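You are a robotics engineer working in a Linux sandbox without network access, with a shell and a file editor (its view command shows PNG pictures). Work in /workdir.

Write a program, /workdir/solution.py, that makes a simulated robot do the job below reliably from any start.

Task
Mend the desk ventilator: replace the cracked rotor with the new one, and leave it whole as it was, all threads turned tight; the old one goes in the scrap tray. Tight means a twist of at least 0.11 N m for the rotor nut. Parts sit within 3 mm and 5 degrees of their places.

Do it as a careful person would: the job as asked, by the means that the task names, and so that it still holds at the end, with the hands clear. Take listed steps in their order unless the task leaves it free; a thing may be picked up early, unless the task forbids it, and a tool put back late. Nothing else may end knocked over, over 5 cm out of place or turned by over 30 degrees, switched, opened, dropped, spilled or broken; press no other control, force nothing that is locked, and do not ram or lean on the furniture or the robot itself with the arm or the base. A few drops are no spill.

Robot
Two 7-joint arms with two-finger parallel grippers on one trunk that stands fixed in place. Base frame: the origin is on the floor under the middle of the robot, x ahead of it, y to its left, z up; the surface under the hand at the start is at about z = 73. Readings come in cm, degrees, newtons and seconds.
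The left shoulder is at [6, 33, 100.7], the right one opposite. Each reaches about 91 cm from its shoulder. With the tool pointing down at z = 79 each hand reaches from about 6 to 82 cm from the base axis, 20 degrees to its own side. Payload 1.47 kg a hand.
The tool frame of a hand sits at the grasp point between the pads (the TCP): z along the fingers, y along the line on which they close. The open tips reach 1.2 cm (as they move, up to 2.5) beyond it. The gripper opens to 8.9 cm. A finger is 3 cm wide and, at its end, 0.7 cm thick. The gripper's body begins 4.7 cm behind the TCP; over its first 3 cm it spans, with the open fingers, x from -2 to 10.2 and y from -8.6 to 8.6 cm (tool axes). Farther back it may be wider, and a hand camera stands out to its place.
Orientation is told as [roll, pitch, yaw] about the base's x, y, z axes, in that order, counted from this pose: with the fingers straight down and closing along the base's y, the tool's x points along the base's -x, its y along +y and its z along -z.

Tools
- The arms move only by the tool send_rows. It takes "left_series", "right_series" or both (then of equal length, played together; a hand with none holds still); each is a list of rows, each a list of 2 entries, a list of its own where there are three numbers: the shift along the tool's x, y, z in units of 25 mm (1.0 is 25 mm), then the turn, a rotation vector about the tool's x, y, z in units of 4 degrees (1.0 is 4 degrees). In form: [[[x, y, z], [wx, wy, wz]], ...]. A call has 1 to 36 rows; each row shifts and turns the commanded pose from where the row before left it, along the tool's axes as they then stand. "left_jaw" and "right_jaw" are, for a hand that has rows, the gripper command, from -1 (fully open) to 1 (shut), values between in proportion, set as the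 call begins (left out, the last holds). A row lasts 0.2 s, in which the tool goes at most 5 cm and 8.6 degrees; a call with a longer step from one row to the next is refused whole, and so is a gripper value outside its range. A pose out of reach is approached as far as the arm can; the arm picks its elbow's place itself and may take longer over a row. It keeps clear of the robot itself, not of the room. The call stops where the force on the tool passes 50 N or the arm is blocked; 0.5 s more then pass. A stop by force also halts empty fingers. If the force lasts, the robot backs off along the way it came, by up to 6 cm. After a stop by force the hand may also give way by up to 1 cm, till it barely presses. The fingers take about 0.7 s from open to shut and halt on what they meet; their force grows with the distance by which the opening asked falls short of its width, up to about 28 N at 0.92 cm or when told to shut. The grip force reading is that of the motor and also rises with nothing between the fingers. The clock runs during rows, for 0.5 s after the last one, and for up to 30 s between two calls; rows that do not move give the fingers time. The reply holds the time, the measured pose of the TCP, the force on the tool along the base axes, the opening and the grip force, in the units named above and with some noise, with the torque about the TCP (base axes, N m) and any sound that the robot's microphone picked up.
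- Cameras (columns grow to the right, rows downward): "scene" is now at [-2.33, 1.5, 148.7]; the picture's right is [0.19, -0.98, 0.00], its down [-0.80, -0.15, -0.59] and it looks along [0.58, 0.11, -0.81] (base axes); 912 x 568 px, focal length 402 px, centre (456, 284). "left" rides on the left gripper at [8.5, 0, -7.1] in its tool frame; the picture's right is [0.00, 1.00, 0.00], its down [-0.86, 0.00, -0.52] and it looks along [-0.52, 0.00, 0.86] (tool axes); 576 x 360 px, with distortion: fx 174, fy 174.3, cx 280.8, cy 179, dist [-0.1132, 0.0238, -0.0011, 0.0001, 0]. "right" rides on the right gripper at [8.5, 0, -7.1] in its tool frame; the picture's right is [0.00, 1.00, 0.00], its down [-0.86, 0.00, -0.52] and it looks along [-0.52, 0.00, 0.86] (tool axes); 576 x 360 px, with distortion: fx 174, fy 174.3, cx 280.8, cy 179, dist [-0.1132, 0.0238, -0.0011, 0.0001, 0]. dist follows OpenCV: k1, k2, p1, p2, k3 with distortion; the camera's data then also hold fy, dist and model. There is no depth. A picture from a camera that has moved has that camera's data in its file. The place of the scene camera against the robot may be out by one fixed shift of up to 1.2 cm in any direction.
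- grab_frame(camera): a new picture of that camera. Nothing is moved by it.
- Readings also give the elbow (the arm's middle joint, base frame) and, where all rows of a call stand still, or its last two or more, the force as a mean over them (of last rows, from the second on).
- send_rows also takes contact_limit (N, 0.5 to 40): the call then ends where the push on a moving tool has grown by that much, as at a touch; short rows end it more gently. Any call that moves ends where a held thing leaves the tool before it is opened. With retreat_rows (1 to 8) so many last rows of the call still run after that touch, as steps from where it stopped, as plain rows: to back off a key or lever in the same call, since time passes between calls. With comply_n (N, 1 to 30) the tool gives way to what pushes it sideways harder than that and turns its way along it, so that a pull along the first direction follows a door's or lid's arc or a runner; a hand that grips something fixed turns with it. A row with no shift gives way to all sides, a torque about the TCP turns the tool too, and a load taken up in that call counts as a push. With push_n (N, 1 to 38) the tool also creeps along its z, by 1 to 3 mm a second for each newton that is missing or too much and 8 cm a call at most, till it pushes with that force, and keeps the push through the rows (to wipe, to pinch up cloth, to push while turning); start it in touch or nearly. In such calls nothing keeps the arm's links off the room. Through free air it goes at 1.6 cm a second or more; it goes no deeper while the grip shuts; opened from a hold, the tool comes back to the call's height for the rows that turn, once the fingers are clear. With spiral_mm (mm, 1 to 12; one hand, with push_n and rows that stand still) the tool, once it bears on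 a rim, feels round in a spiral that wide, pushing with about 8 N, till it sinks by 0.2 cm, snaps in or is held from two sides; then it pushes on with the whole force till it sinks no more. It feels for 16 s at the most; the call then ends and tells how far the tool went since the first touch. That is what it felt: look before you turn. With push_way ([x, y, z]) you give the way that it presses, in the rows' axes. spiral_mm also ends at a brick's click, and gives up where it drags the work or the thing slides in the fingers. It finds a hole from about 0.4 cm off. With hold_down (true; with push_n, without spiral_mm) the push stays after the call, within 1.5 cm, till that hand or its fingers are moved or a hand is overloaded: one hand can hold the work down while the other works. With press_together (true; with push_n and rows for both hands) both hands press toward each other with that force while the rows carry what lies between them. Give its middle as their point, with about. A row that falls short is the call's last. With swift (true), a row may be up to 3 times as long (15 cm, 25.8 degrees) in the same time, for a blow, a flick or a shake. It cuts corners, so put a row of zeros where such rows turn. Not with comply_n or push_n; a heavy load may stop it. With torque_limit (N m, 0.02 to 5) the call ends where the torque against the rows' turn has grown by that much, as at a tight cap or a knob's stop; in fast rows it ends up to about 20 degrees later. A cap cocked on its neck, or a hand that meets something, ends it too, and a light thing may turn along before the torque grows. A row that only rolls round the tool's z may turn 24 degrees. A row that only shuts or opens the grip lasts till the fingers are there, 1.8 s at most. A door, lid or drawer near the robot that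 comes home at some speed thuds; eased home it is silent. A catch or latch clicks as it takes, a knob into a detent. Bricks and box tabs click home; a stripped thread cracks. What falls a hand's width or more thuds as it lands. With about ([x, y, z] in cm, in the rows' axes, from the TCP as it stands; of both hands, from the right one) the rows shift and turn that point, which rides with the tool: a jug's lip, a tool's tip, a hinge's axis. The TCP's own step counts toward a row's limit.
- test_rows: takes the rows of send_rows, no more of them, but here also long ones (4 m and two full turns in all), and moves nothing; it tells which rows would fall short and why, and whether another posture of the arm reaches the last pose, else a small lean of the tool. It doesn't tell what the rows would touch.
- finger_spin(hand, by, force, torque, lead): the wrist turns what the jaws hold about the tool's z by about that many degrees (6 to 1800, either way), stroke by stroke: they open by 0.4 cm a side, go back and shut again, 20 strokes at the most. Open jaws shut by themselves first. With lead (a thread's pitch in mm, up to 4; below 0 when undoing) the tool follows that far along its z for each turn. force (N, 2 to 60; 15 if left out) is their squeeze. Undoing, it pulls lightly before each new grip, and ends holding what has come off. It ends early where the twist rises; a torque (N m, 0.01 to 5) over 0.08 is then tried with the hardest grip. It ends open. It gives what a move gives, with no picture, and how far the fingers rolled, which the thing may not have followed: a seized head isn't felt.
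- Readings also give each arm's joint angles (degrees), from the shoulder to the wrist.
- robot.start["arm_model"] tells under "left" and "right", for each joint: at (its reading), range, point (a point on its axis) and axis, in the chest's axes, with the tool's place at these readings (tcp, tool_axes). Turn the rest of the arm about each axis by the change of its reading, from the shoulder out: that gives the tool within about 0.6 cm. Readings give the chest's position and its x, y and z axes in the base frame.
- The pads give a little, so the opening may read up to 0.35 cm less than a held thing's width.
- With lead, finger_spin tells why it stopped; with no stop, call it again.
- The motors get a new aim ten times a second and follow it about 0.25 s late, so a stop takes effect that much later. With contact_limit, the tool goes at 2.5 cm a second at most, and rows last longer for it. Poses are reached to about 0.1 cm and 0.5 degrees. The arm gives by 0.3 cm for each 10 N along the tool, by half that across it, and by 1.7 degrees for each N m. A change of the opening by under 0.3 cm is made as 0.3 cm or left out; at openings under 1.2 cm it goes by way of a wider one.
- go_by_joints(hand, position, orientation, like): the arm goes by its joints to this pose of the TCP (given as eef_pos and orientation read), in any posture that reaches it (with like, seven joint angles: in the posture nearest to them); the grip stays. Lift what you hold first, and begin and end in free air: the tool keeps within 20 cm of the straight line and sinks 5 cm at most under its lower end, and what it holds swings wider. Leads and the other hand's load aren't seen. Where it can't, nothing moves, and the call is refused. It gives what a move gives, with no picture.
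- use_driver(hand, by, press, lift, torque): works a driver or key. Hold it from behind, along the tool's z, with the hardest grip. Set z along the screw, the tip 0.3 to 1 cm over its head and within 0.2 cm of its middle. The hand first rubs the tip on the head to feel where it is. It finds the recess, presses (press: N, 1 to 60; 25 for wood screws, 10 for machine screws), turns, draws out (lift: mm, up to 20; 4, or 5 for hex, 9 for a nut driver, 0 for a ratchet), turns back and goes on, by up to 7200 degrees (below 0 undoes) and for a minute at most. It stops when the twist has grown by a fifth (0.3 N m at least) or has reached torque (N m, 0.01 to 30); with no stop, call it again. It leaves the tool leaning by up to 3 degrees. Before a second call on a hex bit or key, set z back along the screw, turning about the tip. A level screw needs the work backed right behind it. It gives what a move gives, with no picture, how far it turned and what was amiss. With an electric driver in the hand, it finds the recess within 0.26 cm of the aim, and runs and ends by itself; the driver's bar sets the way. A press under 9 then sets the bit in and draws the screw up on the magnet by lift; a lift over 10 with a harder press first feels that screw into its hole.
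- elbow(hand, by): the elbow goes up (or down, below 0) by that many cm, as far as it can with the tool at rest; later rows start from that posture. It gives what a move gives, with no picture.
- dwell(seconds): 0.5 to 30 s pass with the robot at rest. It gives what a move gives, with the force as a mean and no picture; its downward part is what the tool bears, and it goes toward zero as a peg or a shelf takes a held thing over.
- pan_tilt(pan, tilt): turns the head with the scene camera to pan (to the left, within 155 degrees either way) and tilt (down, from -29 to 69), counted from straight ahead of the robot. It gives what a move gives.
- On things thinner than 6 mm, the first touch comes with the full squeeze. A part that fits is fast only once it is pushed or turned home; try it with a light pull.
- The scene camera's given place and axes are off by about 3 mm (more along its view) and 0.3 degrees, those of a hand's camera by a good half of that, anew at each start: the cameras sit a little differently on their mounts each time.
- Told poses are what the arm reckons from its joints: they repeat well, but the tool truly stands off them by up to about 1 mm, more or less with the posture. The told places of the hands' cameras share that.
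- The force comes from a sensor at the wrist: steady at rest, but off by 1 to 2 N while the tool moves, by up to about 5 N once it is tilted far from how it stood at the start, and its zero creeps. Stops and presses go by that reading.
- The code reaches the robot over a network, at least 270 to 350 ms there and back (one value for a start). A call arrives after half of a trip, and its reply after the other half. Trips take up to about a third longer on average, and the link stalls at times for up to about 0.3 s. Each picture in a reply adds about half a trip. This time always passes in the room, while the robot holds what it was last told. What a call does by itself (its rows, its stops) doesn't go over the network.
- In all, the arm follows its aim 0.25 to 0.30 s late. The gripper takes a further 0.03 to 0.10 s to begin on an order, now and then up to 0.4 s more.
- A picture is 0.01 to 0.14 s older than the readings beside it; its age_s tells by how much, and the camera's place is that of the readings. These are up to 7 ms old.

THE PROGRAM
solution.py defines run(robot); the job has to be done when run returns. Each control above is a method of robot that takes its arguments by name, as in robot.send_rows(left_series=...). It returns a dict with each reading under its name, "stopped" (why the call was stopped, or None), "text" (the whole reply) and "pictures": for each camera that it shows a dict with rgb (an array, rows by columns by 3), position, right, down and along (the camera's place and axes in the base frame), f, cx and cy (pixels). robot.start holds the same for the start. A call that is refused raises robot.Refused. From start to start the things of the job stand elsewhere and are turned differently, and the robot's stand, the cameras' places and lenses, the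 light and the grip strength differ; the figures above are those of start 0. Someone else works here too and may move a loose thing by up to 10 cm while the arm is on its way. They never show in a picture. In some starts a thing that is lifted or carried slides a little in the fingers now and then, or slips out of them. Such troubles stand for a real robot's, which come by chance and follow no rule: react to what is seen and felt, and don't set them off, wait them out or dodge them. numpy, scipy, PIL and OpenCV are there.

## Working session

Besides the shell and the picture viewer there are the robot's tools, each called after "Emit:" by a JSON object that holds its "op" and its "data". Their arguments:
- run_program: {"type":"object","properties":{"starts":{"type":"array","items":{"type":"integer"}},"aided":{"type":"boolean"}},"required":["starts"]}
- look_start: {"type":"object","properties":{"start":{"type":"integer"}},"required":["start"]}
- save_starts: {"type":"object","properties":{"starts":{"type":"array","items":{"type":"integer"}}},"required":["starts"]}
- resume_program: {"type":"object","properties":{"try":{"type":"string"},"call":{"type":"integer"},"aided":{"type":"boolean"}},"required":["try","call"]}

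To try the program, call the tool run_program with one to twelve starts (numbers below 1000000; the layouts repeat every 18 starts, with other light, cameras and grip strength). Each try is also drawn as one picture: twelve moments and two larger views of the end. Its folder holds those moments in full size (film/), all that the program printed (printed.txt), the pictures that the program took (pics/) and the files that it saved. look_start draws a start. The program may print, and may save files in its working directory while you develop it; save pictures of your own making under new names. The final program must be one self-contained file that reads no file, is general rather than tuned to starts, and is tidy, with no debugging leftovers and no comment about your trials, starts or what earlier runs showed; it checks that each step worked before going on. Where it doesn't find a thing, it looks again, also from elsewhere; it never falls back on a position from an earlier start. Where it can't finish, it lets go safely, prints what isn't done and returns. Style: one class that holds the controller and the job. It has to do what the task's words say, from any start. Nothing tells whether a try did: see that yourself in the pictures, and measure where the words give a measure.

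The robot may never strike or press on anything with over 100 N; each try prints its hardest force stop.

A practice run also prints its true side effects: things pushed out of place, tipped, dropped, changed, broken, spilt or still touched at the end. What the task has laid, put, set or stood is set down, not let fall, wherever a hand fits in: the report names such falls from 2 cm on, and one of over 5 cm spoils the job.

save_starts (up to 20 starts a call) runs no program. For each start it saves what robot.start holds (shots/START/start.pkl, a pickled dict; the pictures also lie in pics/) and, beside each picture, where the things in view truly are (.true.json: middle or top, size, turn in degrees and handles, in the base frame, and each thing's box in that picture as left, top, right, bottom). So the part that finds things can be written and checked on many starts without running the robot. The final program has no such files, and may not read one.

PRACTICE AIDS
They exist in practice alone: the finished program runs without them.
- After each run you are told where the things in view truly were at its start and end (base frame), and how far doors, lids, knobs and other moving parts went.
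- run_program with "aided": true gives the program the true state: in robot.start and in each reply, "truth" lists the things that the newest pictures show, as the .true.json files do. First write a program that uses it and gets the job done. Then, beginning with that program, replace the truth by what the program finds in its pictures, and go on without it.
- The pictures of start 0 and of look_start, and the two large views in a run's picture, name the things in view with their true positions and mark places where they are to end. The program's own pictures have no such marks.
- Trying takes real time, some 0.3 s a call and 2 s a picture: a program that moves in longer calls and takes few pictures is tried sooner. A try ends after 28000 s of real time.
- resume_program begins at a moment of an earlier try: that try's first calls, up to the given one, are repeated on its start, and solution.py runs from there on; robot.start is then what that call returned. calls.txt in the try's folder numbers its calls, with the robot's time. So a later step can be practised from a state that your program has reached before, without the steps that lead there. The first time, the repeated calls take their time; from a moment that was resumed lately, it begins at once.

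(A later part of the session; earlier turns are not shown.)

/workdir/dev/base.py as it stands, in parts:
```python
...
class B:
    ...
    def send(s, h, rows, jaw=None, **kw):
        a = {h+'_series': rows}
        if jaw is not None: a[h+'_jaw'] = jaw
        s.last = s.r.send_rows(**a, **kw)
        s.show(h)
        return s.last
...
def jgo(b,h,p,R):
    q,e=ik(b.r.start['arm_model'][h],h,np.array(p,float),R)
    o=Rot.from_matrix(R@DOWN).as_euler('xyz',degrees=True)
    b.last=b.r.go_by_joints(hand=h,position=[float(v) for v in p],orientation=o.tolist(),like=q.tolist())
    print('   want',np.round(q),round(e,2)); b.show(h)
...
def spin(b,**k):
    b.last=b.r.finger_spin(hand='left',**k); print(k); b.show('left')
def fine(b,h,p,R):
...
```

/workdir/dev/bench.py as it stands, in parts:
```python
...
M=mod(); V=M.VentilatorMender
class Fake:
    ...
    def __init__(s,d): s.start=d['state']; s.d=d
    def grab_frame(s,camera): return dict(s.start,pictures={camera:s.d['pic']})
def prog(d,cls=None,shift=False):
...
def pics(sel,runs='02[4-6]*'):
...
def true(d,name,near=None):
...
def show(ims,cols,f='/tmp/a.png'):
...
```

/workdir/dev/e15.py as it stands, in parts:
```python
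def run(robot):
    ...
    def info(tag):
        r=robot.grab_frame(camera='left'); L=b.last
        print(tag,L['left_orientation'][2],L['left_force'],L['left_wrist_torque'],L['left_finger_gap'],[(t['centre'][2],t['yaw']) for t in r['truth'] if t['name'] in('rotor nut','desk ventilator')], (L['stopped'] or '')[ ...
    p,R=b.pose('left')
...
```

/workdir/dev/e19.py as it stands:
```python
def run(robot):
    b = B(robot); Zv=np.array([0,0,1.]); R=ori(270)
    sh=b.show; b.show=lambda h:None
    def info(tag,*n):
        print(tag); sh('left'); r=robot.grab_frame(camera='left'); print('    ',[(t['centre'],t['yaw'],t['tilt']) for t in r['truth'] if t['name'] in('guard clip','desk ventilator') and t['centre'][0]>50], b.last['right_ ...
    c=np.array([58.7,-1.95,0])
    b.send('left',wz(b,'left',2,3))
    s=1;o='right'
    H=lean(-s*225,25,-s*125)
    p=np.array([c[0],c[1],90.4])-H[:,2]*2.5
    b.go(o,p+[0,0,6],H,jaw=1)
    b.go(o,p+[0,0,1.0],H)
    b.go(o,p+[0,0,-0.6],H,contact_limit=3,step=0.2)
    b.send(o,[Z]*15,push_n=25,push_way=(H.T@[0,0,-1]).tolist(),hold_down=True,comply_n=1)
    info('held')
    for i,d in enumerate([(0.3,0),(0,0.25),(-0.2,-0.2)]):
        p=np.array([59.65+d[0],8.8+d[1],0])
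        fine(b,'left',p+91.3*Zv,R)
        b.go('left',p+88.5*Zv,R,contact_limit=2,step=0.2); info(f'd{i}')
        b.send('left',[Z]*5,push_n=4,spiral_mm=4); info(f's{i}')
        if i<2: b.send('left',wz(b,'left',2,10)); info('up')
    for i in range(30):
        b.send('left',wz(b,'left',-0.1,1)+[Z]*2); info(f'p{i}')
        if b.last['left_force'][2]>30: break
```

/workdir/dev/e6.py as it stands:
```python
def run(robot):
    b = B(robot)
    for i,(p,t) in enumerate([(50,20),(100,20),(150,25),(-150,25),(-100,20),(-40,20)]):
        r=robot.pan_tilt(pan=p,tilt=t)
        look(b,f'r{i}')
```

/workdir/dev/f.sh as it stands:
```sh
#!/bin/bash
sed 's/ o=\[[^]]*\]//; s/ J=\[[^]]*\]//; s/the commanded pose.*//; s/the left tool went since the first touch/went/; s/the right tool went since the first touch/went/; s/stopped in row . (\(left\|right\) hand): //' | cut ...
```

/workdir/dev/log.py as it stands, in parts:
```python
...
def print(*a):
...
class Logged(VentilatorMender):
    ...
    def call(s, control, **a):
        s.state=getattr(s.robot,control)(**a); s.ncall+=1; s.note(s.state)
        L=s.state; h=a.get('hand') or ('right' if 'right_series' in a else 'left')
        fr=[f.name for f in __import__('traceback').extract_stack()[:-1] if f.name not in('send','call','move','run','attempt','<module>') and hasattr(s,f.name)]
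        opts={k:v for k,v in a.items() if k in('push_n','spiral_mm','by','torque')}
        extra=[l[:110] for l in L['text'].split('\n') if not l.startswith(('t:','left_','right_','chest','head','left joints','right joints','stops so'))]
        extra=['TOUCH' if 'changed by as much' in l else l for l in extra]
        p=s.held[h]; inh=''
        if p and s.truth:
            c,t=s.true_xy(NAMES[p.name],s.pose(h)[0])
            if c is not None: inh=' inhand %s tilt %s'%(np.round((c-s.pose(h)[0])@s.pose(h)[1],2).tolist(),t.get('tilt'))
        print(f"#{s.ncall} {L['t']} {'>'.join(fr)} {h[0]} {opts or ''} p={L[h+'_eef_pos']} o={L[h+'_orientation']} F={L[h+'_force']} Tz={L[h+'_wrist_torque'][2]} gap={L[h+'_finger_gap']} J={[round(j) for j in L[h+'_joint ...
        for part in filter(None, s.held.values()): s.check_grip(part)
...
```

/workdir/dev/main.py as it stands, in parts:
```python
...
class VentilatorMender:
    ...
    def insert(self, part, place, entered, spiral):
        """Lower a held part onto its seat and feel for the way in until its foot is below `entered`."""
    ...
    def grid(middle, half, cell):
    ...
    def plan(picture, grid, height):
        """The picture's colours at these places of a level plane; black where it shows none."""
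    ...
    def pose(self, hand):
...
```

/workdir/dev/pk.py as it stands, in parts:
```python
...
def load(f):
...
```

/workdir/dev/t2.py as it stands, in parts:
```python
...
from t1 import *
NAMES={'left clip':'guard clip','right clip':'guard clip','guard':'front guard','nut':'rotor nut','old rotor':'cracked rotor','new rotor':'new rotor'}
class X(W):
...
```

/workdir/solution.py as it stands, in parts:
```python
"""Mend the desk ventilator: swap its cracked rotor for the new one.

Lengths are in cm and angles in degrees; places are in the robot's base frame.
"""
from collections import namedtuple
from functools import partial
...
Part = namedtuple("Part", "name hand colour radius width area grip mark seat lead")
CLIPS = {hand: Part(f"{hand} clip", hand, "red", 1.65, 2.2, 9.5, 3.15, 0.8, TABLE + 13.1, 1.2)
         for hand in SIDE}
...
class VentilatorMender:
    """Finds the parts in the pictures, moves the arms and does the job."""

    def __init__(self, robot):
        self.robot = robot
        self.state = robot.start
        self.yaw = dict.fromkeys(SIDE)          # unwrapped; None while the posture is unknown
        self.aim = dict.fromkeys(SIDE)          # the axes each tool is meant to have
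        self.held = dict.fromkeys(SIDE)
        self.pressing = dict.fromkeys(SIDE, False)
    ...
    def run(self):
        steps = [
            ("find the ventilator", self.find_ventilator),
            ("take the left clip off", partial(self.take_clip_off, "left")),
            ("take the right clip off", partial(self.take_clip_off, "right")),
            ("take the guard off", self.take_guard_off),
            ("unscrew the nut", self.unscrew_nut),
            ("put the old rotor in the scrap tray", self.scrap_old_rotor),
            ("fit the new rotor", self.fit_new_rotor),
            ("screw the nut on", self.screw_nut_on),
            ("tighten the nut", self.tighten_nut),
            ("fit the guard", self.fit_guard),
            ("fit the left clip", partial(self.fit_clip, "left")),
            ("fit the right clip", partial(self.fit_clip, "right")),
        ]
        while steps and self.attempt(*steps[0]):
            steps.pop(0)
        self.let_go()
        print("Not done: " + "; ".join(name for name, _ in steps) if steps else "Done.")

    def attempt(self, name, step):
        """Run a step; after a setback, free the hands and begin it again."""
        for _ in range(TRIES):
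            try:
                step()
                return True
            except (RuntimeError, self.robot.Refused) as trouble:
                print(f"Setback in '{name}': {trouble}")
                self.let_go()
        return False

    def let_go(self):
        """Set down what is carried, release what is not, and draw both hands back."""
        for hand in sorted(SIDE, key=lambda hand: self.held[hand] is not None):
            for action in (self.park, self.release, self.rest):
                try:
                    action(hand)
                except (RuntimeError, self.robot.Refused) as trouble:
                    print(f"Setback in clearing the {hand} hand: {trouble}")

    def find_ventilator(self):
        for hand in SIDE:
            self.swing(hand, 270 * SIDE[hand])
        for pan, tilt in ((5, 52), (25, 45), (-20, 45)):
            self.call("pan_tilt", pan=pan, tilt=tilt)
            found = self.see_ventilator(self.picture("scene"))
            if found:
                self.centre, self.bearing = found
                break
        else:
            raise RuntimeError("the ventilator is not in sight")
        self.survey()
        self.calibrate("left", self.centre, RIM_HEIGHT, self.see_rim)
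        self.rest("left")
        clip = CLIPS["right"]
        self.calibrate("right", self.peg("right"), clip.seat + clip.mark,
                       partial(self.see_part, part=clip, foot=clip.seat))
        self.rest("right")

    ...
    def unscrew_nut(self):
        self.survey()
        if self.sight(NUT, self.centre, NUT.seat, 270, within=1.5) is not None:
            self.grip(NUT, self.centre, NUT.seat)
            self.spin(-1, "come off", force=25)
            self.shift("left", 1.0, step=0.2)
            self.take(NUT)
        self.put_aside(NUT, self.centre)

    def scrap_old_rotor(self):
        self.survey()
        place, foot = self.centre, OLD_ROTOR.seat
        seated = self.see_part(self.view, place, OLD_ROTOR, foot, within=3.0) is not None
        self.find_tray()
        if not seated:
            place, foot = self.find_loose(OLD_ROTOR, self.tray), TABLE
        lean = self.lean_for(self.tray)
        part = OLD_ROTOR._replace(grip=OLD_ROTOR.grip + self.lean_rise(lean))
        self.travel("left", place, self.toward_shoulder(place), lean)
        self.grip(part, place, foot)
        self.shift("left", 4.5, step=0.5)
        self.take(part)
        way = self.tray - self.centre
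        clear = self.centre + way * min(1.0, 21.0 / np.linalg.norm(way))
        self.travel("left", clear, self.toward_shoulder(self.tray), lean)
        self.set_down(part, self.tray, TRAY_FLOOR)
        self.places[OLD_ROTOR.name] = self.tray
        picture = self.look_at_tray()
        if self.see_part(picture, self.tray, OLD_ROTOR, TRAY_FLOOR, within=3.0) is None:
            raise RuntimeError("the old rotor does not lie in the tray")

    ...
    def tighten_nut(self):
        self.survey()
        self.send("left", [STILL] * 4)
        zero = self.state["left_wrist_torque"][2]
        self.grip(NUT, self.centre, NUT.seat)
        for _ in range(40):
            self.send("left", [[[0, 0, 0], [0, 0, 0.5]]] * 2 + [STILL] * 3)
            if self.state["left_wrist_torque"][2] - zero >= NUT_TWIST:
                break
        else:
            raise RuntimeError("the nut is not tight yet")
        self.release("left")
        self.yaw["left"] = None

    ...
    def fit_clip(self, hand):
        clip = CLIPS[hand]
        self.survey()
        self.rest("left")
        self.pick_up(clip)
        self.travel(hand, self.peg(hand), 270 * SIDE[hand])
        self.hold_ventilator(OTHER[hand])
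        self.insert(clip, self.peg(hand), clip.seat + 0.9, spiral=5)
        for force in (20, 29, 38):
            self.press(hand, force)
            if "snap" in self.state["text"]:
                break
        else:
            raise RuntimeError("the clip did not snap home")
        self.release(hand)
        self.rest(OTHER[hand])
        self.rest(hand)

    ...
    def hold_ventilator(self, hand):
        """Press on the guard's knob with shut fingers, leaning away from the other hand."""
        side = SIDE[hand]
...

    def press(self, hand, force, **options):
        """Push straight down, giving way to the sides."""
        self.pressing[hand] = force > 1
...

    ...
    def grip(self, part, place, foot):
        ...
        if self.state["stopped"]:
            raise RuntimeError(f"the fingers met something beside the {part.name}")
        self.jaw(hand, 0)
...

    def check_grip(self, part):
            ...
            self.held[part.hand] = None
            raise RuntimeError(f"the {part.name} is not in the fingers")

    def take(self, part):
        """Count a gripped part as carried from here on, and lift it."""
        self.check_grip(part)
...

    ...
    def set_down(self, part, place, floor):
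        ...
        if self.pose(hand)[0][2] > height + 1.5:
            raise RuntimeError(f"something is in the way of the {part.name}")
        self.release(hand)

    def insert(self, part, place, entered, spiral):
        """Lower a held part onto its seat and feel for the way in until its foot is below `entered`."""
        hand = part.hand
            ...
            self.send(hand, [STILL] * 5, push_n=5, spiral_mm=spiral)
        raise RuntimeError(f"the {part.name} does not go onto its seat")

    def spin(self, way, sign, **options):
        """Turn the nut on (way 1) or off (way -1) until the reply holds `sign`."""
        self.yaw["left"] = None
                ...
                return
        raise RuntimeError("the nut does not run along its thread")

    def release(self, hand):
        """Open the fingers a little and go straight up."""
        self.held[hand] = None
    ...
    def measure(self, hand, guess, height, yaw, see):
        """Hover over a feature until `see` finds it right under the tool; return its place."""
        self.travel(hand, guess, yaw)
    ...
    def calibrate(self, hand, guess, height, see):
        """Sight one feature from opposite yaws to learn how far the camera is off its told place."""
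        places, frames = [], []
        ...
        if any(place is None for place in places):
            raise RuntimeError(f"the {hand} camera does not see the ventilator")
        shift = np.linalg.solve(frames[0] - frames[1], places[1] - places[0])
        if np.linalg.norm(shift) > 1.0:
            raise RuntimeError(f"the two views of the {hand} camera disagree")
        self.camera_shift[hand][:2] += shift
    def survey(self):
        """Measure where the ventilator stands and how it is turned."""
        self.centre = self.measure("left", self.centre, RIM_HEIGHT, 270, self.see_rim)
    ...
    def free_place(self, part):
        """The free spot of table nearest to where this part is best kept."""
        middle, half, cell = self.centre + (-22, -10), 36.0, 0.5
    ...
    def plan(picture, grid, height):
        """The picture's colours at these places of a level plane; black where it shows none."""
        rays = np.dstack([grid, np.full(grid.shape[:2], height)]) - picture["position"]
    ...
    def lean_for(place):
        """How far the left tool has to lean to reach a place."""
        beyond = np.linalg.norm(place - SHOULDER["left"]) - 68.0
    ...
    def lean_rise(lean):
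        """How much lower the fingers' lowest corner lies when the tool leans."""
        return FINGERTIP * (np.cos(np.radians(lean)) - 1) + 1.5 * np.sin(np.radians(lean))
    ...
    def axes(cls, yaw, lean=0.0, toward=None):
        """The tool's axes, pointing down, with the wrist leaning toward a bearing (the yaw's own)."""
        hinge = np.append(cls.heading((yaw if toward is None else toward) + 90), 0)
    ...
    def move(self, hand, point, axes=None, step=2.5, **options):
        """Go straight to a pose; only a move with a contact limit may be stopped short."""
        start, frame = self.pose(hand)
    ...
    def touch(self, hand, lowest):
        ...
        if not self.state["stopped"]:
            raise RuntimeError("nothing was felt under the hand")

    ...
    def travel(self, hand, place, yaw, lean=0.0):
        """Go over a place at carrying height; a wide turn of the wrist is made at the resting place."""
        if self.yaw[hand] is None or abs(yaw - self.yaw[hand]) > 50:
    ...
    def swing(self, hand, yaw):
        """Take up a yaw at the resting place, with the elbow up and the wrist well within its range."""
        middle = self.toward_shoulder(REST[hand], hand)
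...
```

```bash
cd /workdir && for f in runs/026*/log.txt runs/025*/printed.txt runs/024*/printed.txt; do echo -n "${f:5:11} "; grep -a "tighten_nut l" $f | head -14 | grep -o "Tz=[-0-9.]*" | cut -c4- | tr '\n' ' '; echo -n " | "; grep -a " screw_nut_on>spin" $f | grep -o "rolled: [0-9]*" | cut -c9- | tr '\n' ' '; echo -n " | ";  grep -a " screw_nut_on>insert>touch" $f | grep -o "p=\[[^]]*\]\|inhand \[[^]]*\]" | tr '\n' ' '; grep -a -c "screw_nut_on>insert l" $f; done; tail -25 runs/026_start1/printed.txt; ls runs/026_start1
```

```text
026_start1/ 0.0 0.11 0.12 0.11 0.13 0.26  | 1160 900 83  | p=[58.88,-1.92,88.57] inhand [0.02,-0.0,1.97] 0
026_start10 0.0 0.14 0.13 0.13 0.17  | 1160 890 84  | p=[58.78,-1.92,88.57] inhand [0.02,0.01,1.97] 0
026_start11 0.0 0.14 0.18  | 1160 890 326  | p=[59.02,-1.9,88.68] inhand [-0.15,-0.01,1.78] 0
026_start12 -0.01 0.12 0.15  | 1200 900 41  | p=[58.98,-2.05,88.55] inhand [0.05,0.03,1.95] 0
026_start13 -0.02 0.1 0.13 0.16  | 1200 900 40  | p=[59.03,3.04,88.89] inhand [-0.14,-0.02,1.99] 1
026_start2/ 0.0 0.11 0.13 0.14 0.1 0.26  | 1160 890 85  | p=[58.91,-1.97,88.58] inhand [-0.02,0.01,1.98] 0
026_start3/ -0.02 0.08 0.12 0.13 0.14  | 981 880 298  | p=[59.02,-1.93,88.76] inhand [0.0,-0.04,1.86] 1
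026_start4/ 0.01 0.13 0.15 0.17  | 1200 900 41  | p=[58.77,3.1,88.45] inhand [-0.0,0.04,1.85] 0
026_start5/ 0.0 0.11 0.14 0.18  | 1200 900 41  | p=[58.87,-1.98,88.6] inhand [-0.02,0.03,2.0] 0
026_start6/ -0.01 0.12 0.15  | 1190 900 41  | p=[63.98,2.94,88.65] inhand [0.07,0.02,2.05] 0
026_start8/ 0.03 0.02 0.03 0.05 0.04 0.04 0.03 0.05 0.05 0.07 0.06 0.07 0.07 0.06  | 1160 568  | p=[58.69,-2.19,88.9] inhand [-0.07,0.09,2.0] 1
026_start9/ 0.01 0.15 0.17  | 1160 890 84  | p=[58.89,-1.88,88.59] inhand [-0.01,0.02,1.99] 0
025_start0/ -0.02 0.08 0.09 0.14  | 1160 890 84  | p=[58.95,-2.0,88.94] inhand [-0.03,-0.05,1.94] 1
025_start15 0.12 0.12 0.16 0.19 0.21 0.42  | 1200 890 41  | p=[63.96,3.06,88.6] inhand [-0.06,0.04,2.0] 0
025_start7/ 0.0 0.1 0.13 0.18  | 1190 900 41  | p=[63.99,8.06,88.56] inhand [-0.06,0.01,1.96] 0
024_start0/  |  | 0
Done.
calls.txt
film
film.png
log.txt
p001.pkl
p002.pkl
p003.pkl
p004.pkl
p005.pkl
p006.pkl
p007.pkl
p008.pkl
p009.pkl
p010.pkl
p011.pkl
p012.pkl
p013.pkl
p014.pkl
p015.pkl
p016.pkl
p017.pkl
p018.pkl
p019.pkl
p020.pkl
p021.pkl
p022.pkl
p023.pkl
p024.pkl
p025.pkl
p026.pkl
p027.pkl
p028.pkl
p029.pkl
p030.pkl
p031.pkl
p032.pkl
p033.pkl
p034.pkl
p035.pkl
p036.pkl
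p037.pkl
p038.pkl
pics
printed.txt
solution.py
```

```bash
cd /workdir && for k in fit_new_rotor fit_guard fit_clip; do echo == $k; for f in runs/026*/log.txt runs/025*/printed.txt; do grep -a -E " $k>insert(>touch)? [lr]" $f | sed "s/ $k>insert//" | bash dev/f.sh 170 | sed "s/^/${f:14:2} /; s/Tz=[^ ]* //"; done; done | cut -c1-150 | head -90
```

```text
== fit_new_rotor
10 #187 592.3>touch l  p=[58.83,-1.98,86.44] F=[-0.2,0.2,0.7] gap=3.35 inhand [-0.02,-0.0,2.84] tilt 0 ['TOUCH']
11 #205 614.8>touch l  p=[59.01,-1.85,86.36] F=[0.5,0.5,0.8] gap=3.36 inhand [-0.05,0.11,2.76] tilt 0 ['TOUCH']
12 #187 571.8>touch l  p=[58.93,-1.97,86.38] F=[-0.2,0.1,0.2] gap=3.37 inhand [0.08,-0.01,2.78] tilt 0 ['TOUCH']
13 #185 593.5>touch l  p=[59.0,3.0,86.42] F=[0.7,-0.3,0.7] gap=3.4 inhand [0.02,-0.0,2.82] tilt 0 ['TOUCH']
15 #211 646.4>touch l  p=[64.05,3.0,89.83] F=[0.2,0.6,-0.1] gap=3.28 inhand [-0.02,0.06,3.43] tilt 0 ['TOUCH']
15 #212 653.5 l {'push_n': 5,'spiral_mm': 4} p=[64.04,3.05,86.98] F=[0.7,0.2,0.2] gap=3.28 inhand [0.02,0.08,3.38] tilt 1 ['went: [0.0,0.06,-2.84]','i
== fit_guard
10 #249 857.1>touch l  p=[58.77,-1.87,91.76] F=[-0.4,0.1,0.8] gap=4.11 inhand [-0.0,0.04,3.76] tilt 0 ['TOUCH']
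11 #265 887.8>touch l  p=[58.98,-1.89,91.73] F=[0.6,0.4,0.3] gap=4.12 inhand [0.01,0.02,3.73] tilt 0 ['TOUCH']
12 #249 828.1>touch l  p=[58.87,-1.94,91.75] F=[-0.5,0.3,0.1] gap=4.11 inhand [-0.08,-0.03,3.75] tilt 0 ['TOUCH']
13 #248 862.1>touch l  p=[59.03,3.01,91.73] F=[0.7,0.1,0.6] gap=4.11 inhand [0.04,0.05,3.73] tilt 0 ['TOUCH']
15 #276 926.4>touch l  p=[64.06,3.07,91.79] F=[0.3,0.0,-0.6] gap=4.1 inhand [-0.03,0.05,3.79] tilt 0 ['TOUCH']
== fit_clip
10 #278 910.2>touch l  p=[58.59,8.99,89.83] F=[1.5,1.0,-0.4] gap=2.16 inhand [-0.09,0.01,2.13] tilt 0 ['TOUCH']
10 #317 996.6>touch r  p=[58.93,-12.68,90.0] F=[-0.5,0.7,-0.1] gap=2.16 inhand [-0.08,-0.07,2.1] tilt 0 ['TOUCH']
11 #291 938.2>touch l  p=[58.84,8.94,89.69] F=[2.3,1.0,-0.6] gap=2.16 inhand [-0.05,-0.05,2.09] tilt 0 ['TOUCH']
11 #326 1015.4>touch r  p=[59.22,-12.59,89.6] F=[-2.1,1.3,0.6] gap=2.16 inhand [0.12,0.02,2.1] tilt 1 ['TOUCH']
12 #276 876.9>touch l  p=[58.91,8.87,90.16] F=[2.5,-0.9,-1.4] gap=2.18 inhand [0.04,-0.01,2.06] tilt 0 ['TOUCH']
12 #277 895.3 l {'push_n': 5,'spiral_mm': 5} p=[58.94,8.71,89.32] F=[1.8,7.0,4.6] gap=2.18 inhand [0.03,-0.04,2.02] tilt 1 ['went: [0.01,-0.15,0.0]']
12 #312 966.6>touch r  p=[58.9,-12.74,89.66] F=[-1.8,-0.2,-1.4] gap=2.18 inhand [-0.04,-0.0,2.06] tilt 0 ['TOUCH']
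13 #275 914.0>touch l  p=[59.01,13.78,90.37] F=[1.1,0.4,0.4] gap=2.29 inhand [-0.08,-0.01,2.07] tilt 3 ['TOUCH']
13 #276 932.7 l {'push_n': 5,'spiral_mm': 5} p=[58.83,13.9,89.35] F=[14.5,-2.2,0.7] gap=2.29 inhand [0.04,-0.01,2.05] tilt 1 ['went: [-0.24,0.11,-0.04
13 #313 1014.0>touch r  p=[59.05,-7.68,90.43] F=[0.5,-0.1,0.3] gap=2.15 inhand [-0.08,-0.06,2.03] tilt 0 ['TOUCH']
13 #314 1018.8 r {'push_n': 5,'spiral_mm': 5} p=[59.06,-7.85,89.35] F=[0.2,-0.1,0.8] gap=2.15 inhand [-0.14,-0.04,2.05] tilt 0 ['went: [-0.02,-0.22,-1
15 #303 978.6>touch l  p=[64.21,13.96,89.72] F=[1.8,0.2,-1.2] gap=2.16 inhand [-0.16,-0.01,2.12] tilt 0 ['TOUCH']
15 #337 1055.2>touch r  p=[63.88,-7.74,90.11] F=[0.0,-0.2,-0.6] gap=2.09 inhand [-0.14,-0.03,1.81] tilt 90 ['TOUCH']sed: -e expression #1, char 8: unknown option to 's'
sed: -e expression #1, char 8: unknown option to 's'
sed: -e expression #1, char 8: unknown option to 's'
sed: -e expression #1, char 8: unknown option to 's'
sed: -e expression #1, char 8: unknown option to 's'
sed: -e expression #1, char 8: unknown option to 's'
sed: -e expression #1, char 8: unknown option to 's'
sed: -e expression #1, char 8: unknown option to 's'
sed: -e expression #1, char 8: unknown option to 's'
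sed: -e expression #1, char 8: unknown option to 's'
sed: -e expression #1, char 8: unknown option to 's'
sed: -e expression #1, char 8: unknown option to 's'
sed: -e expression #1, char 8: unknown option to 's'
sed: -e expression #1, char 8: unknown option to 's'
sed: -e expression #1, char 8: unknown option to 's'
sed: -e expression #1, char 8: unknown option to 's'
sed: -e expression #1, char 8: unknown option to 's'
sed: -e expression #1, char 8: unknown option to 's'
sed: -e expression #1, char 8: unknown option to 's'
sed: -e expression #1, char 8: unknown option to 's'
sed: -e expression #1, char 8: unknown option to 's'
sed: -e expression #1, char 8: unknown option to 's'
sed: -e expression #1, char 8: unknown option to 's'
sed: -e expression #1, char 8: unknown option to 's'
sed: -e expression #1, char 8: unknown option to 's'
sed: -e expression #1, char 8: unknown option to 's'
sed: -e expression #1, char 8: unknown option to 's'
sed: -e expression #1, char 8: unknown option to 's'
sed: -e expression #1, char 8: unknown option to 's'
sed: -e expression #1, char 8: unknown option to 's'
```

```bash
cd /workdir && python3 - <<'E'
import sys; sys.path.insert(0,'/workdir/dev')
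from bench import *
ims=[]
for d in pics('find_tray'):
    v,p=prog(d); c,t=true(d,'scrap')
    if c is None: print(d['run'],d['n'],'none'); continue
    im=v.plan(p,v.grid(c[:2],20,0.2),75.8)[::-1,::-1]*1.8; ims.append(im)
    if d['cam']=='left': print(d['run'],c,t['yaw'],p['position'])
show(ims,8)
E
python3 - <<'E'
import re,glob,numpy as np
for f in sorted(glob.glob('/workdir/runs/026*/log.txt'))[:12]:
    a=[]
    for l in open(f):
        m=re.search(r'J=\[([^\]]*)\]',l)
        if m and 'rest l' in l: a.append(eval(m.group(1))[2])
    print(f[14:25],a)
E
```

```text
024_start0 24 none
025_start0 [71.  25.2 73.4] -70.0 [ 77.65  24.44 104.06]
025_start15 [88.3 20.9 73.4] -106.0 [ 81.17  21.99 107.98]
025_start7 [79.7 33.5 73.4] -100.0 [ 81.02  33.6  106.04]
026_start1 [69.  25.3 73.4] -92.0 [ 75.6   24.49 104.07]
026_start10 [73.5 25.2 73.4] -104.0 [ 80.13  24.51 104.19]
026_start11 [74.7 25.  73.4] -105.0 [ 80.26  24.31 104.42]
026_start12 [80.4 21.9 73.4] -92.0 [ 80.29  21.98 106.31]
026_start13 [76.5 28.3 73.4] -87.0 [ 80.7   28.09 105.06]
026_start2 [71.6 23.5 73.4] -79.0 [ 78.17  22.56 104.  ]
026_start3 [79.3 20.8 73.4] -90.0 [ 80.04  20.69 105.93]
026_start4 [75.  29.5 73.4] -77.0 [ 80.68  29.25 104.42]
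026_start5 [70.4 24.4 73.4] -96.0 [ 76.97  23.64 104.1 ]
026_start6 [75.8 31.8 73.4] -89.0 [ 80.83  31.84 104.68]
026_start8 [68.9 28.1 73.4] -97.0 [ 75.4   27.62 104.16]
026_start9 [78.  23.6 73.4] -88.0 [ 80.39  23.43 105.67]
026_start1/ [2, 1, 2, 2, 1, 0, -22, 9, 2, 17, 4, -1, 0, 0, 0, 0]
026_start10 [2, 1, 2, 2, 2, 2, -22, 8, 2, 18, 4, -1, 0, 0, 0, 0]
026_start11 [3, 0, 3, 4, 3, 2, 1, -22, 9, 2, 1, -2, 20, 2, -2, 3, 4, 2, 3]
026_start12 [1, 0, 1, 2, 2, 1, -22, 4, 3, 1, 1, -1, 2, -2, -2, -1, -1, -1]
026_start13 [1, 1, 1, 2, 4, 4, -21, 4, 2, 2, 3, -3, 3, 3, 3, 3]
026_start2/ [3, 0, 3, 3, 3, 2, -22, 7, 2, 8, 5, -2, -1, 0, -1, 0]
026_start3/ [2, 0, 0, 1, 1, 0, 0, 1, -1, -23, 8, 2, 2, -2, 22, 4, -1, -1, 0]
026_start4/ [1, 0, 2, 2, 5, 4, -23, 4, 3, 2, 0, 2, 3, -2, 3, 3, 3, 3]
026_start5/ [1, 0, 2, 2, 2, 2, -22, 6, 2, -2, 3, -1, -1, 0, 0, 0]
026_start6/ [2, 0, 1, 1, 2, 1, -23, 7, 2, 1, 2, -2, 2, 2, 1, 1]
026_start8/ [2, 0, 2, 2, 3, 1, -22, 8, 2, 9, 19, 45, 91, 94, 92, 97, 96, 100, 102, 107, 110, 115, 116]
026_start9/ [3, 0, 2, 2, 2, 2, -22, 8, 2, 2, -2, 17, 2, -2, 3, 4, 2, 3]
```

View /tmp/a.png

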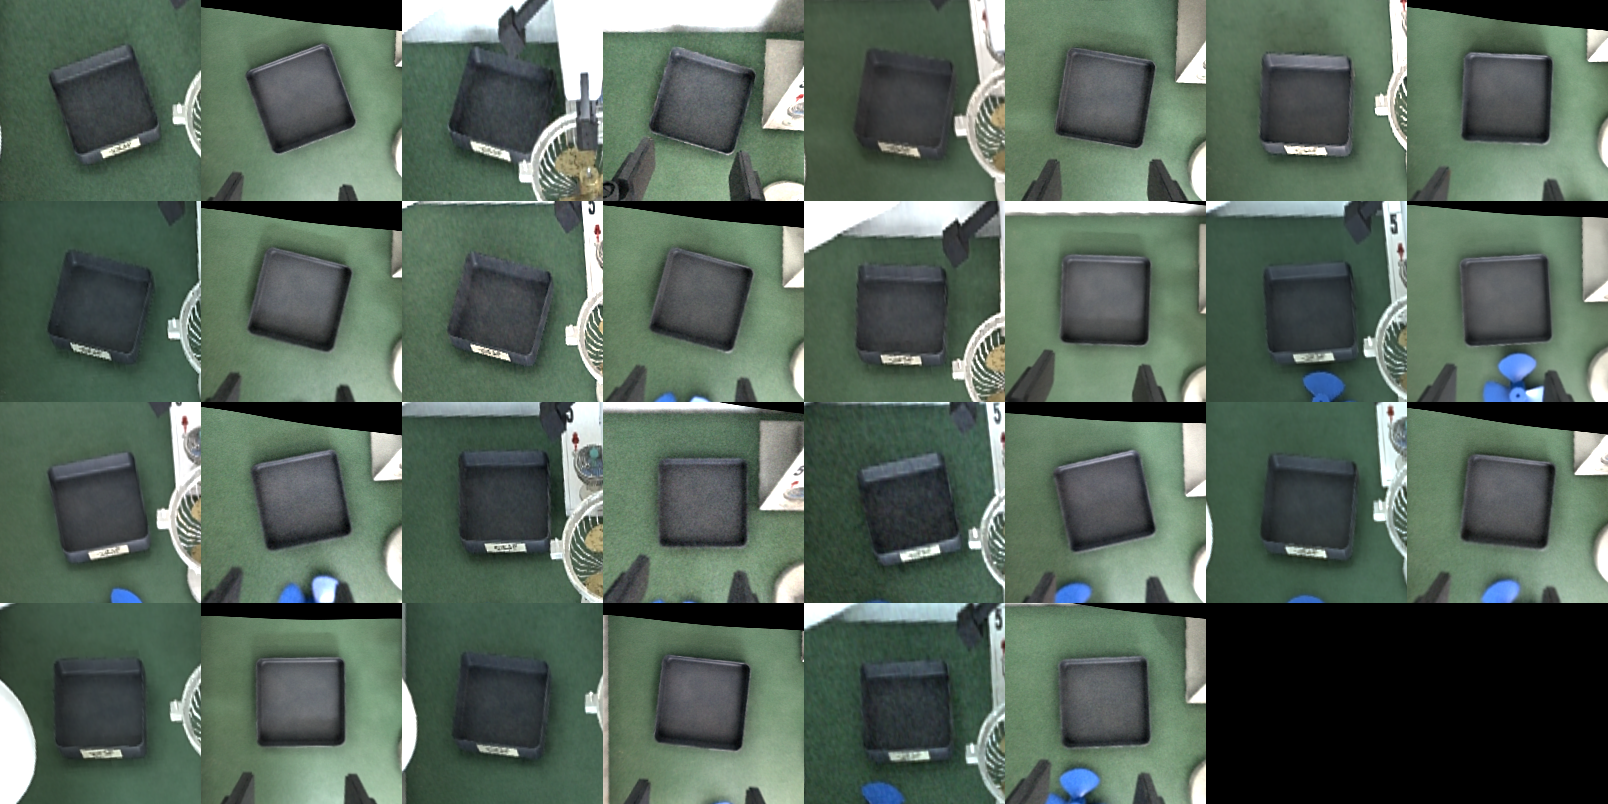

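```bash
cd /workdir && python3 - <<'E'
import sys; sys.path.insert(0,'/workdir/dev')
from bench import *
ims=[]
for d in pics('right:+find_loose+sight','02[56]_start[31]*'):
    v,p=prog(d); c,t=true(d,'guard clip',v.pose('right')[0])
    if t['tilt']<20: continue
    print(d['run'],d['n'],t,p['position']-c)
    ims.append(v.plan(p,v.grid(c[:2],3,0.02),c[2])[::-1,::-1]*1.3)
show(ims[:10],5)
E
```

```text
025_start15 16 {'name': 'guard clip', 'centre': [48.5, -25.2, 74.3], 'size': [3.3, 3.3, 2.1], 'yaw': 112.0, 'tilt': 110, 'foot_top_z': [72.1, 76.5]} [ 0.   -8.6  15.11]
025_start15 42 {'name': 'guard clip', 'centre': [48.5, -25.2, 74.3], 'size': [3.3, 3.3, 2.1], 'yaw': 112.0, 'tilt': 110, 'foot_top_z': [72.1, 76.5]} [ 0.   -8.59 15.04]
025_start15 45 {'name': 'guard clip', 'centre': [54.9, -15.2, 74.0], 'size': [3.3, 3.3, 2.1], 'yaw': -89.0, 'tilt': 180, 'foot_top_z': [73.0, 75.1]} [-0.08 -8.54 15.32]
025_start15 48 {'name': 'guard clip', 'centre': [54.9, -15.2, 74.0], 'size': [3.3, 3.3, 2.1], 'yaw': -88.0, 'tilt': 180, 'foot_top_z': [73.0, 75.1]} [-0.04 -8.54 15.39]
025_start15 51 {'name': 'guard clip', 'centre': [54.9, -15.2, 74.0], 'size': [3.3, 3.3, 2.1], 'yaw': -88.0, 'tilt': 180, 'foot_top_z': [73.0, 75.1]} [-0.09 -8.58 15.23]
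025_start15 54 {'name': 'guard clip', 'centre': [54.9, -15.2, 74.0], 'size': [3.3, 3.3, 2.1], 'yaw': -88.0, 'tilt': 180, 'foot_top_z': [73.0, 75.1]} [-0.04 -8.68 15.35]
```

View /tmp/a.png

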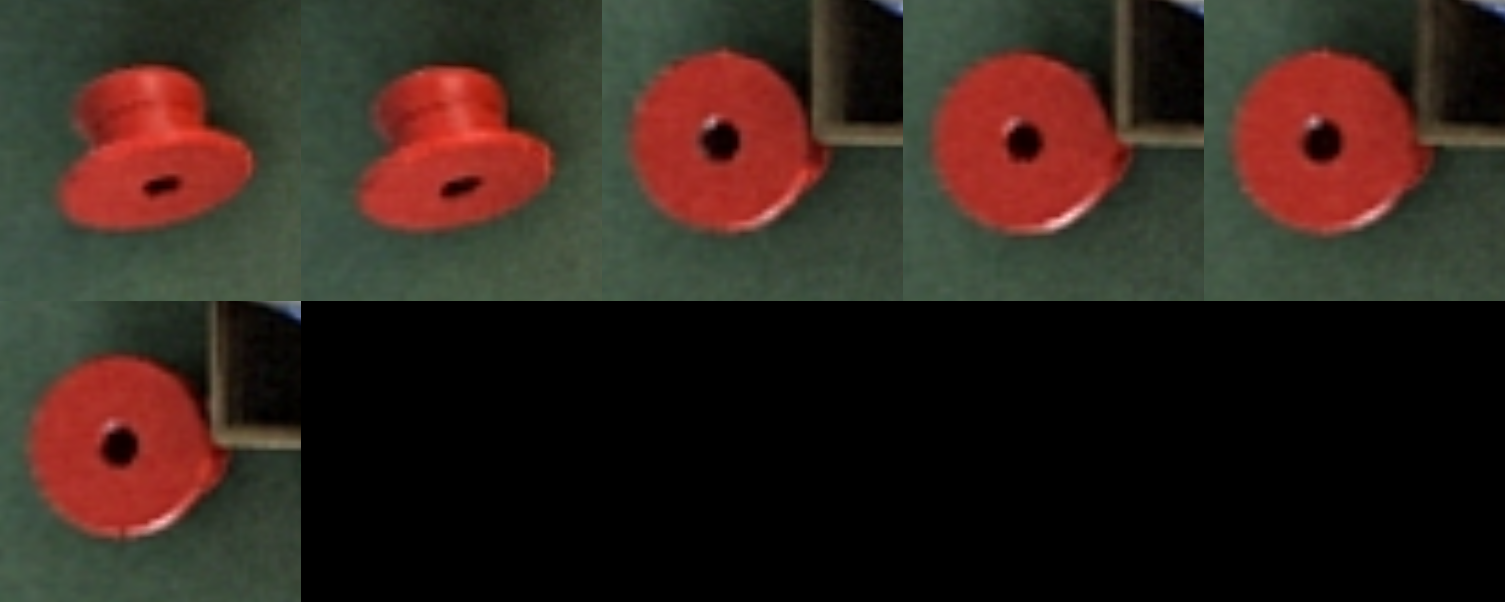

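```bash
cd /workdir && cp dev/main.py dev/main_v1.py && cat > dev/main.py <<'E'
"""Mend the desk ventilator: swap its cracked rotor for the new one.

Lengths are in cm and angles in degrees; places are in the robot's base frame.
A tool's yaw is the bearing from its camera to its fingers.
"""
from collections import namedtuple
from functools import partial

import cv2
import numpy as np
from scipy import ndimage
from scipy.optimize import least_squares
from scipy.spatial.transform import Rotation

TABLE = 73.0
CARRY = TABLE + 22.0        # tool height at which a held part clears the ventilator
SIDE = {"left": 1, "right": -1}
OTHER = {"left": "right", "right": "left"}
SHOULDER = {"left": (6.0, 33.0), "right": (6.0, -33.0)}
REST = {"left": (44.0, 22.0, TABLE + 31.0), "right": (44.0, -42.0, TABLE + 31.0)}
YAW = {"left": 270, "right": -270}      # with the camera on the hand's own side
WORKSPACE = (50.0, -5.0), 50.0, 0.5     # middle, half width and cell of the table's chart
FINGERTIP = 2.5             # how far nearly shut fingers reach beyond the tool point
STANDOFF = 8.3              # height of the tool over what its camera measures
RIGHTING_LEAN = 70          # tips a tumbled part far enough to settle on its next face
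STILL = [[0, 0, 0], [0, 0, 0]]
TRIES = 5

RIM_HEIGHT, RIM_RADIUS = TABLE + 13.1, 10.1
PEG_RADIUS = 10.8
KNOB_TOP = TABLE + 17.4
TRAY_FLOOR, TRAY_RIM, TRAY_WIDTH = TABLE + 0.4, TABLE + 2.8, 18.0
NUT_PITCH = 1.0             # mm
NUT_TIGHT, NUT_HOME = 0.13, 0.18        # N m: tight with a margin, and hard against its stop

# area: what shows of its colour from above; width, play: the finger gap that holds it;
# grip, mark: heights of the tool point and of the sighted feature over its foot;
# seat: height of its foot when fitted; lead: how far it sinks into its seat;
# shape: the (bottom, top, radius) of each drum of a part small enough to tumble.
Part = namedtuple("Part", "name hand colour area radius width grip mark seat lead shape play",
                  defaults=((), 0.45))
CLIPS = {hand: Part(f"{hand} clip", hand, "red", 9.5, 1.65, 2.2, 3.15, 0.75, TABLE + 13.1, 1.2,
                    ((0.0, 0.25, 1.65), (0.25, 1.4, 0.9), (1.4, 2.1, 1.15))) for hand in SIDE}
NUT = Part("nut", "left", "teal", 9.0, 1.5, 2.95, 2.9, 1.35, TABLE + 12.0, 1.0, ((0.0, 2.0, 1.5),))
GUARD = Part("guard", "left", "teal", 15.5, 9.6, 4.1, 6.25, 4.35, TABLE + 12.5, 0.6)
OLD_ROTOR = Part("old rotor", "left", "brown", 95.0, 7.8, 3.35, 4.2, 2.8, TABLE + 9.2, 3.8)
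NEW_ROTOR = OLD_ROTOR._replace(name="new rotor", colour="blue")


class VentilatorMender:
    """Finds the parts in the pictures, moves the arms and does the job."""

    def __init__(self, robot):
        self.robot = robot
        self.state = robot.start
        self.yaw = dict.fromkeys(SIDE)          # unwrapped; None while the posture is unknown
        self.aim = dict.fromkeys(SIDE)          # the axes each tool is meant to have
        self.held = dict.fromkeys(SIDE)
        self.pressing = dict.fromkeys(SIDE, False)
        self.camera_shift = {hand: np.zeros(3) for hand in SIDE}
        self.peg_shift = {hand: np.zeros(2) for hand in SIDE}
        self.head = None
        self.view = None                        # the picture of the latest measurement
        self.chart = None                       # how much bare table lies round each spot
        self.centre = None                      # the ventilator's axis
        self.bearing = None                     # from its axis to its left peg
        self.places = {}                        # where parts were last known to be

    # ---------------------------------------------------------------- the job

    def run(self):
        steps = [
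            ("find the ventilator", self.find_ventilator),
            ("take the left clip off", partial(self.take_clip_off, "left")),
            ("take the right clip off", partial(self.take_clip_off, "right")),
            ("take the guard off", self.take_guard_off),
            ("unscrew the nut", self.unscrew_nut),
            ("put the old rotor in the scrap tray", self.scrap_old_rotor),
            ("fit the new rotor", self.fit_new_rotor),
            ("screw the nut on tight", self.fit_nut),
            ("fit the guard", self.fit_guard),
            ("fit the left clip", partial(self.fit_clip, "left")),
            ("fit the right clip", partial(self.fit_clip, "right")),
        ]
        while steps and self.attempt(*steps[0]):
            steps.pop(0)
        self.let_go()
        print("Not done: " + "; ".join(name for name, _ in steps) if steps else "Done.")

    def attempt(self, name, step):
        """Run a step; after a setback, free the hands and begin it again."""
        for _ in range(TRIES):
            try:
                step()
                return True
            except (RuntimeError, self.robot.Refused) as trouble:
                print(f"Setback in '{name}': {trouble}")
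                self.let_go()
        return False

    def let_go(self):
        """Set down what is carried, release what is not, and draw both hands back."""
        for hand in sorted(SIDE, key=lambda hand: self.held[hand] is not None):
            for action in (self.park, self.withdraw, self.rest):
                try:
                    action(hand)
                except (RuntimeError, self.robot.Refused) as trouble:
                    print(f"Setback in clearing the {hand} hand: {trouble}")

    def find_ventilator(self):
        for hand in SIDE:
            self.swing(hand, YAW[hand])
        for picture in self.look_around():
            self.centre = self.see_part(picture, WORKSPACE[0], GUARD, GUARD.seat, within=32.0)
            if self.centre is not None:
                break
        else:
            raise RuntimeError("the ventilator is not in sight")
        self.rest("right")
        self.survey()
        self.calibrate("left", self.centre, RIM_HEIGHT, self.see_rim)
        self.rest("left")
        clip = CLIPS["right"]
        self.calibrate("right", self.peg("right"), clip.seat + clip.mark,
                       partial(self.see_part, part=clip, foot=clip.seat, within=2.5))
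        self.rest("right")

    def take_clip_off(self, hand):
        clip = CLIPS[hand]
        self.survey()
        self.rest("left")
        self.hold_ventilator(OTHER[hand])
        place = self.sight(hand, clip, self.peg(hand), clip.seat, YAW[hand], within=1.5)
        if place is not None:
            if clip.name not in self.places:
                self.peg_shift[hand] += place - self.peg(hand)
            self.grip(hand, clip, place, clip.seat)
            self.shift(hand, 2.5, step=0.2)
            self.take(hand, clip)
        self.rest(OTHER[hand])
        self.put_aside(clip)

    def take_guard_off(self):
        self.survey()
        place = self.sight("left", GUARD, self.centre, GUARD.seat, YAW["left"], within=1.5)
        if place is not None:
            self.grip("left", GUARD, place, GUARD.seat)
            self.shift("left", 1.5, step=0.3)
            self.take("left", GUARD)
        self.put_aside(GUARD)

    def unscrew_nut(self):
        self.survey()
        if self.on_shaft(NUT):
            self.grip("left", NUT, self.centre, NUT.seat)
            self.spin(-1, "come off", force=25)
            self.shift("left", 1.0, step=0.2)
            self.take("left", NUT)
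        self.put_aside(NUT)

    def scrap_old_rotor(self):
        self.survey()
        on_shaft = self.on_shaft(OLD_ROTOR)
        tray, holds_rotor = self.find_tray()
        if holds_rotor:
            return
        _, place, foot = ("left", self.centre, OLD_ROTOR.seat) if on_shaft else self.find_loose(OLD_ROTOR)
        lean = max(self.lean_for(tray), self.lean_for(place) * (not on_shaft))
        rotor = OLD_ROTOR._replace(grip=OLD_ROTOR.grip + self.lean_rise(lean))
        self.travel("left", place, self.toward_shoulder("left", place), lean)
        self.grip("left", rotor, place, foot)
        self.shift("left", 4.5, step=0.5)
        self.take("left", rotor)
        way = tray - self.centre
        clear = self.centre + way * min(1.0, 21.0 / np.linalg.norm(way))
        self.travel("left", clear, self.toward_shoulder("left", tray), lean)
        self.set_down("left", tray, TRAY_FLOOR)
        if not self.look_into_tray(tray)[1]:
            raise RuntimeError("the old rotor does not lie in the tray")

    def fit_new_rotor(self):
        self.survey()
        self.pick_up(NEW_ROTOR)
        self.insert(NEW_ROTOR, self.centre, NEW_ROTOR.seat + 1.0, spiral=4)
        self.release("left")
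        self.survey()
        if not self.on_shaft(NEW_ROTOR):
            raise RuntimeError("the new rotor is not on the shaft")

    def fit_nut(self):
        self.survey()
        if self.on_shaft(NUT):
            self.grip("left", NUT, self.centre, NUT.seat + 0.3)
        else:
            self.pick_up(NUT)
            self.insert(NUT, self.centre, NUT.seat + 0.8, spiral=3)
        self.spin(1, "twist", force=20, torque=0.07)
        self.release("left")
        self.survey()
        if not self.on_shaft(NUT):
            raise RuntimeError("the nut is not on the shaft")
        self.tighten_nut()

    def tighten_nut(self):
        """Turn in small steps and read the twist at rest, so that the ventilator is not turned along."""
        self.send("left", [STILL] * 4)
        zero = self.state["left_wrist_torque"][2]
        self.grip("left", NUT, self.centre, NUT.seat)
        self.yaw["left"] = None
        tight_steps = 0
        for _ in range(16):
            self.send("left", [[[0, 0, 0], [0, 0, 0.4]]] * 2 + [STILL] * 3)
            twist = self.state["left_wrist_torque"][2] - zero
            tight_steps += twist >= NUT_TIGHT
            if twist >= NUT_HOME or tight_steps == 6:
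                self.release("left")
                return
        raise RuntimeError("the nut is not tight yet")

    def fit_guard(self):
        self.survey()
        self.pick_up(GUARD)
        self.insert(GUARD, self.centre, GUARD.seat + 0.3, spiral=3)
        self.release("left")
        self.survey()
        if self.sight("left", GUARD, self.centre, GUARD.seat, YAW["left"], within=0.4) is None:
            raise RuntimeError("the guard sits askew")

    def fit_clip(self, hand):
        clip = CLIPS[hand]
        self.survey()
        self.rest("left")
        if np.linalg.norm(self.places[clip.name] - self.peg(hand)) < 5.0:
            self.take_clip_off(hand)
        self.pick_up(clip)
        self.travel(hand, self.peg(hand), YAW[hand])
        self.hold_ventilator(OTHER[hand])
        self.insert(clip, self.peg(hand), clip.seat + 0.9, spiral=5)
        for force in (20, 29, 38):
            if "snap" not in self.state["text"]:
                self.press(hand, force)
        if "snap" not in self.state["text"]:
            raise RuntimeError("the clip did not snap home")
        self.release(hand)
        self.rest(OTHER[hand])
        if self.sight(hand, clip, self.peg(hand), clip.seat, YAW[hand], within=1.0) is None:
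            raise RuntimeError("the clip is not on its peg")
        self.rest(hand)

    # ---------------------------------------------------------------- handling

    def hold_ventilator(self, hand):
        """Press on the guard's knob with shut fingers, leaning away from the other hand."""
        self.rise(hand)
        self.jaw(hand, 0)
        axes = self.axes(225 * SIDE[hand], 25, 125 * SIDE[hand])
        point = np.append(self.centre, KNOB_TOP) - FINGERTIP * axes[:, 2]
        self.move(hand, point + [0, 0, 6], axes)
        self.move(hand, point + [0, 0, 1.5], axes)
        self.touch(hand, point[2] - 0.8)
        self.press(hand, 30, hold_down=True)

    def press(self, hand, force, **options):
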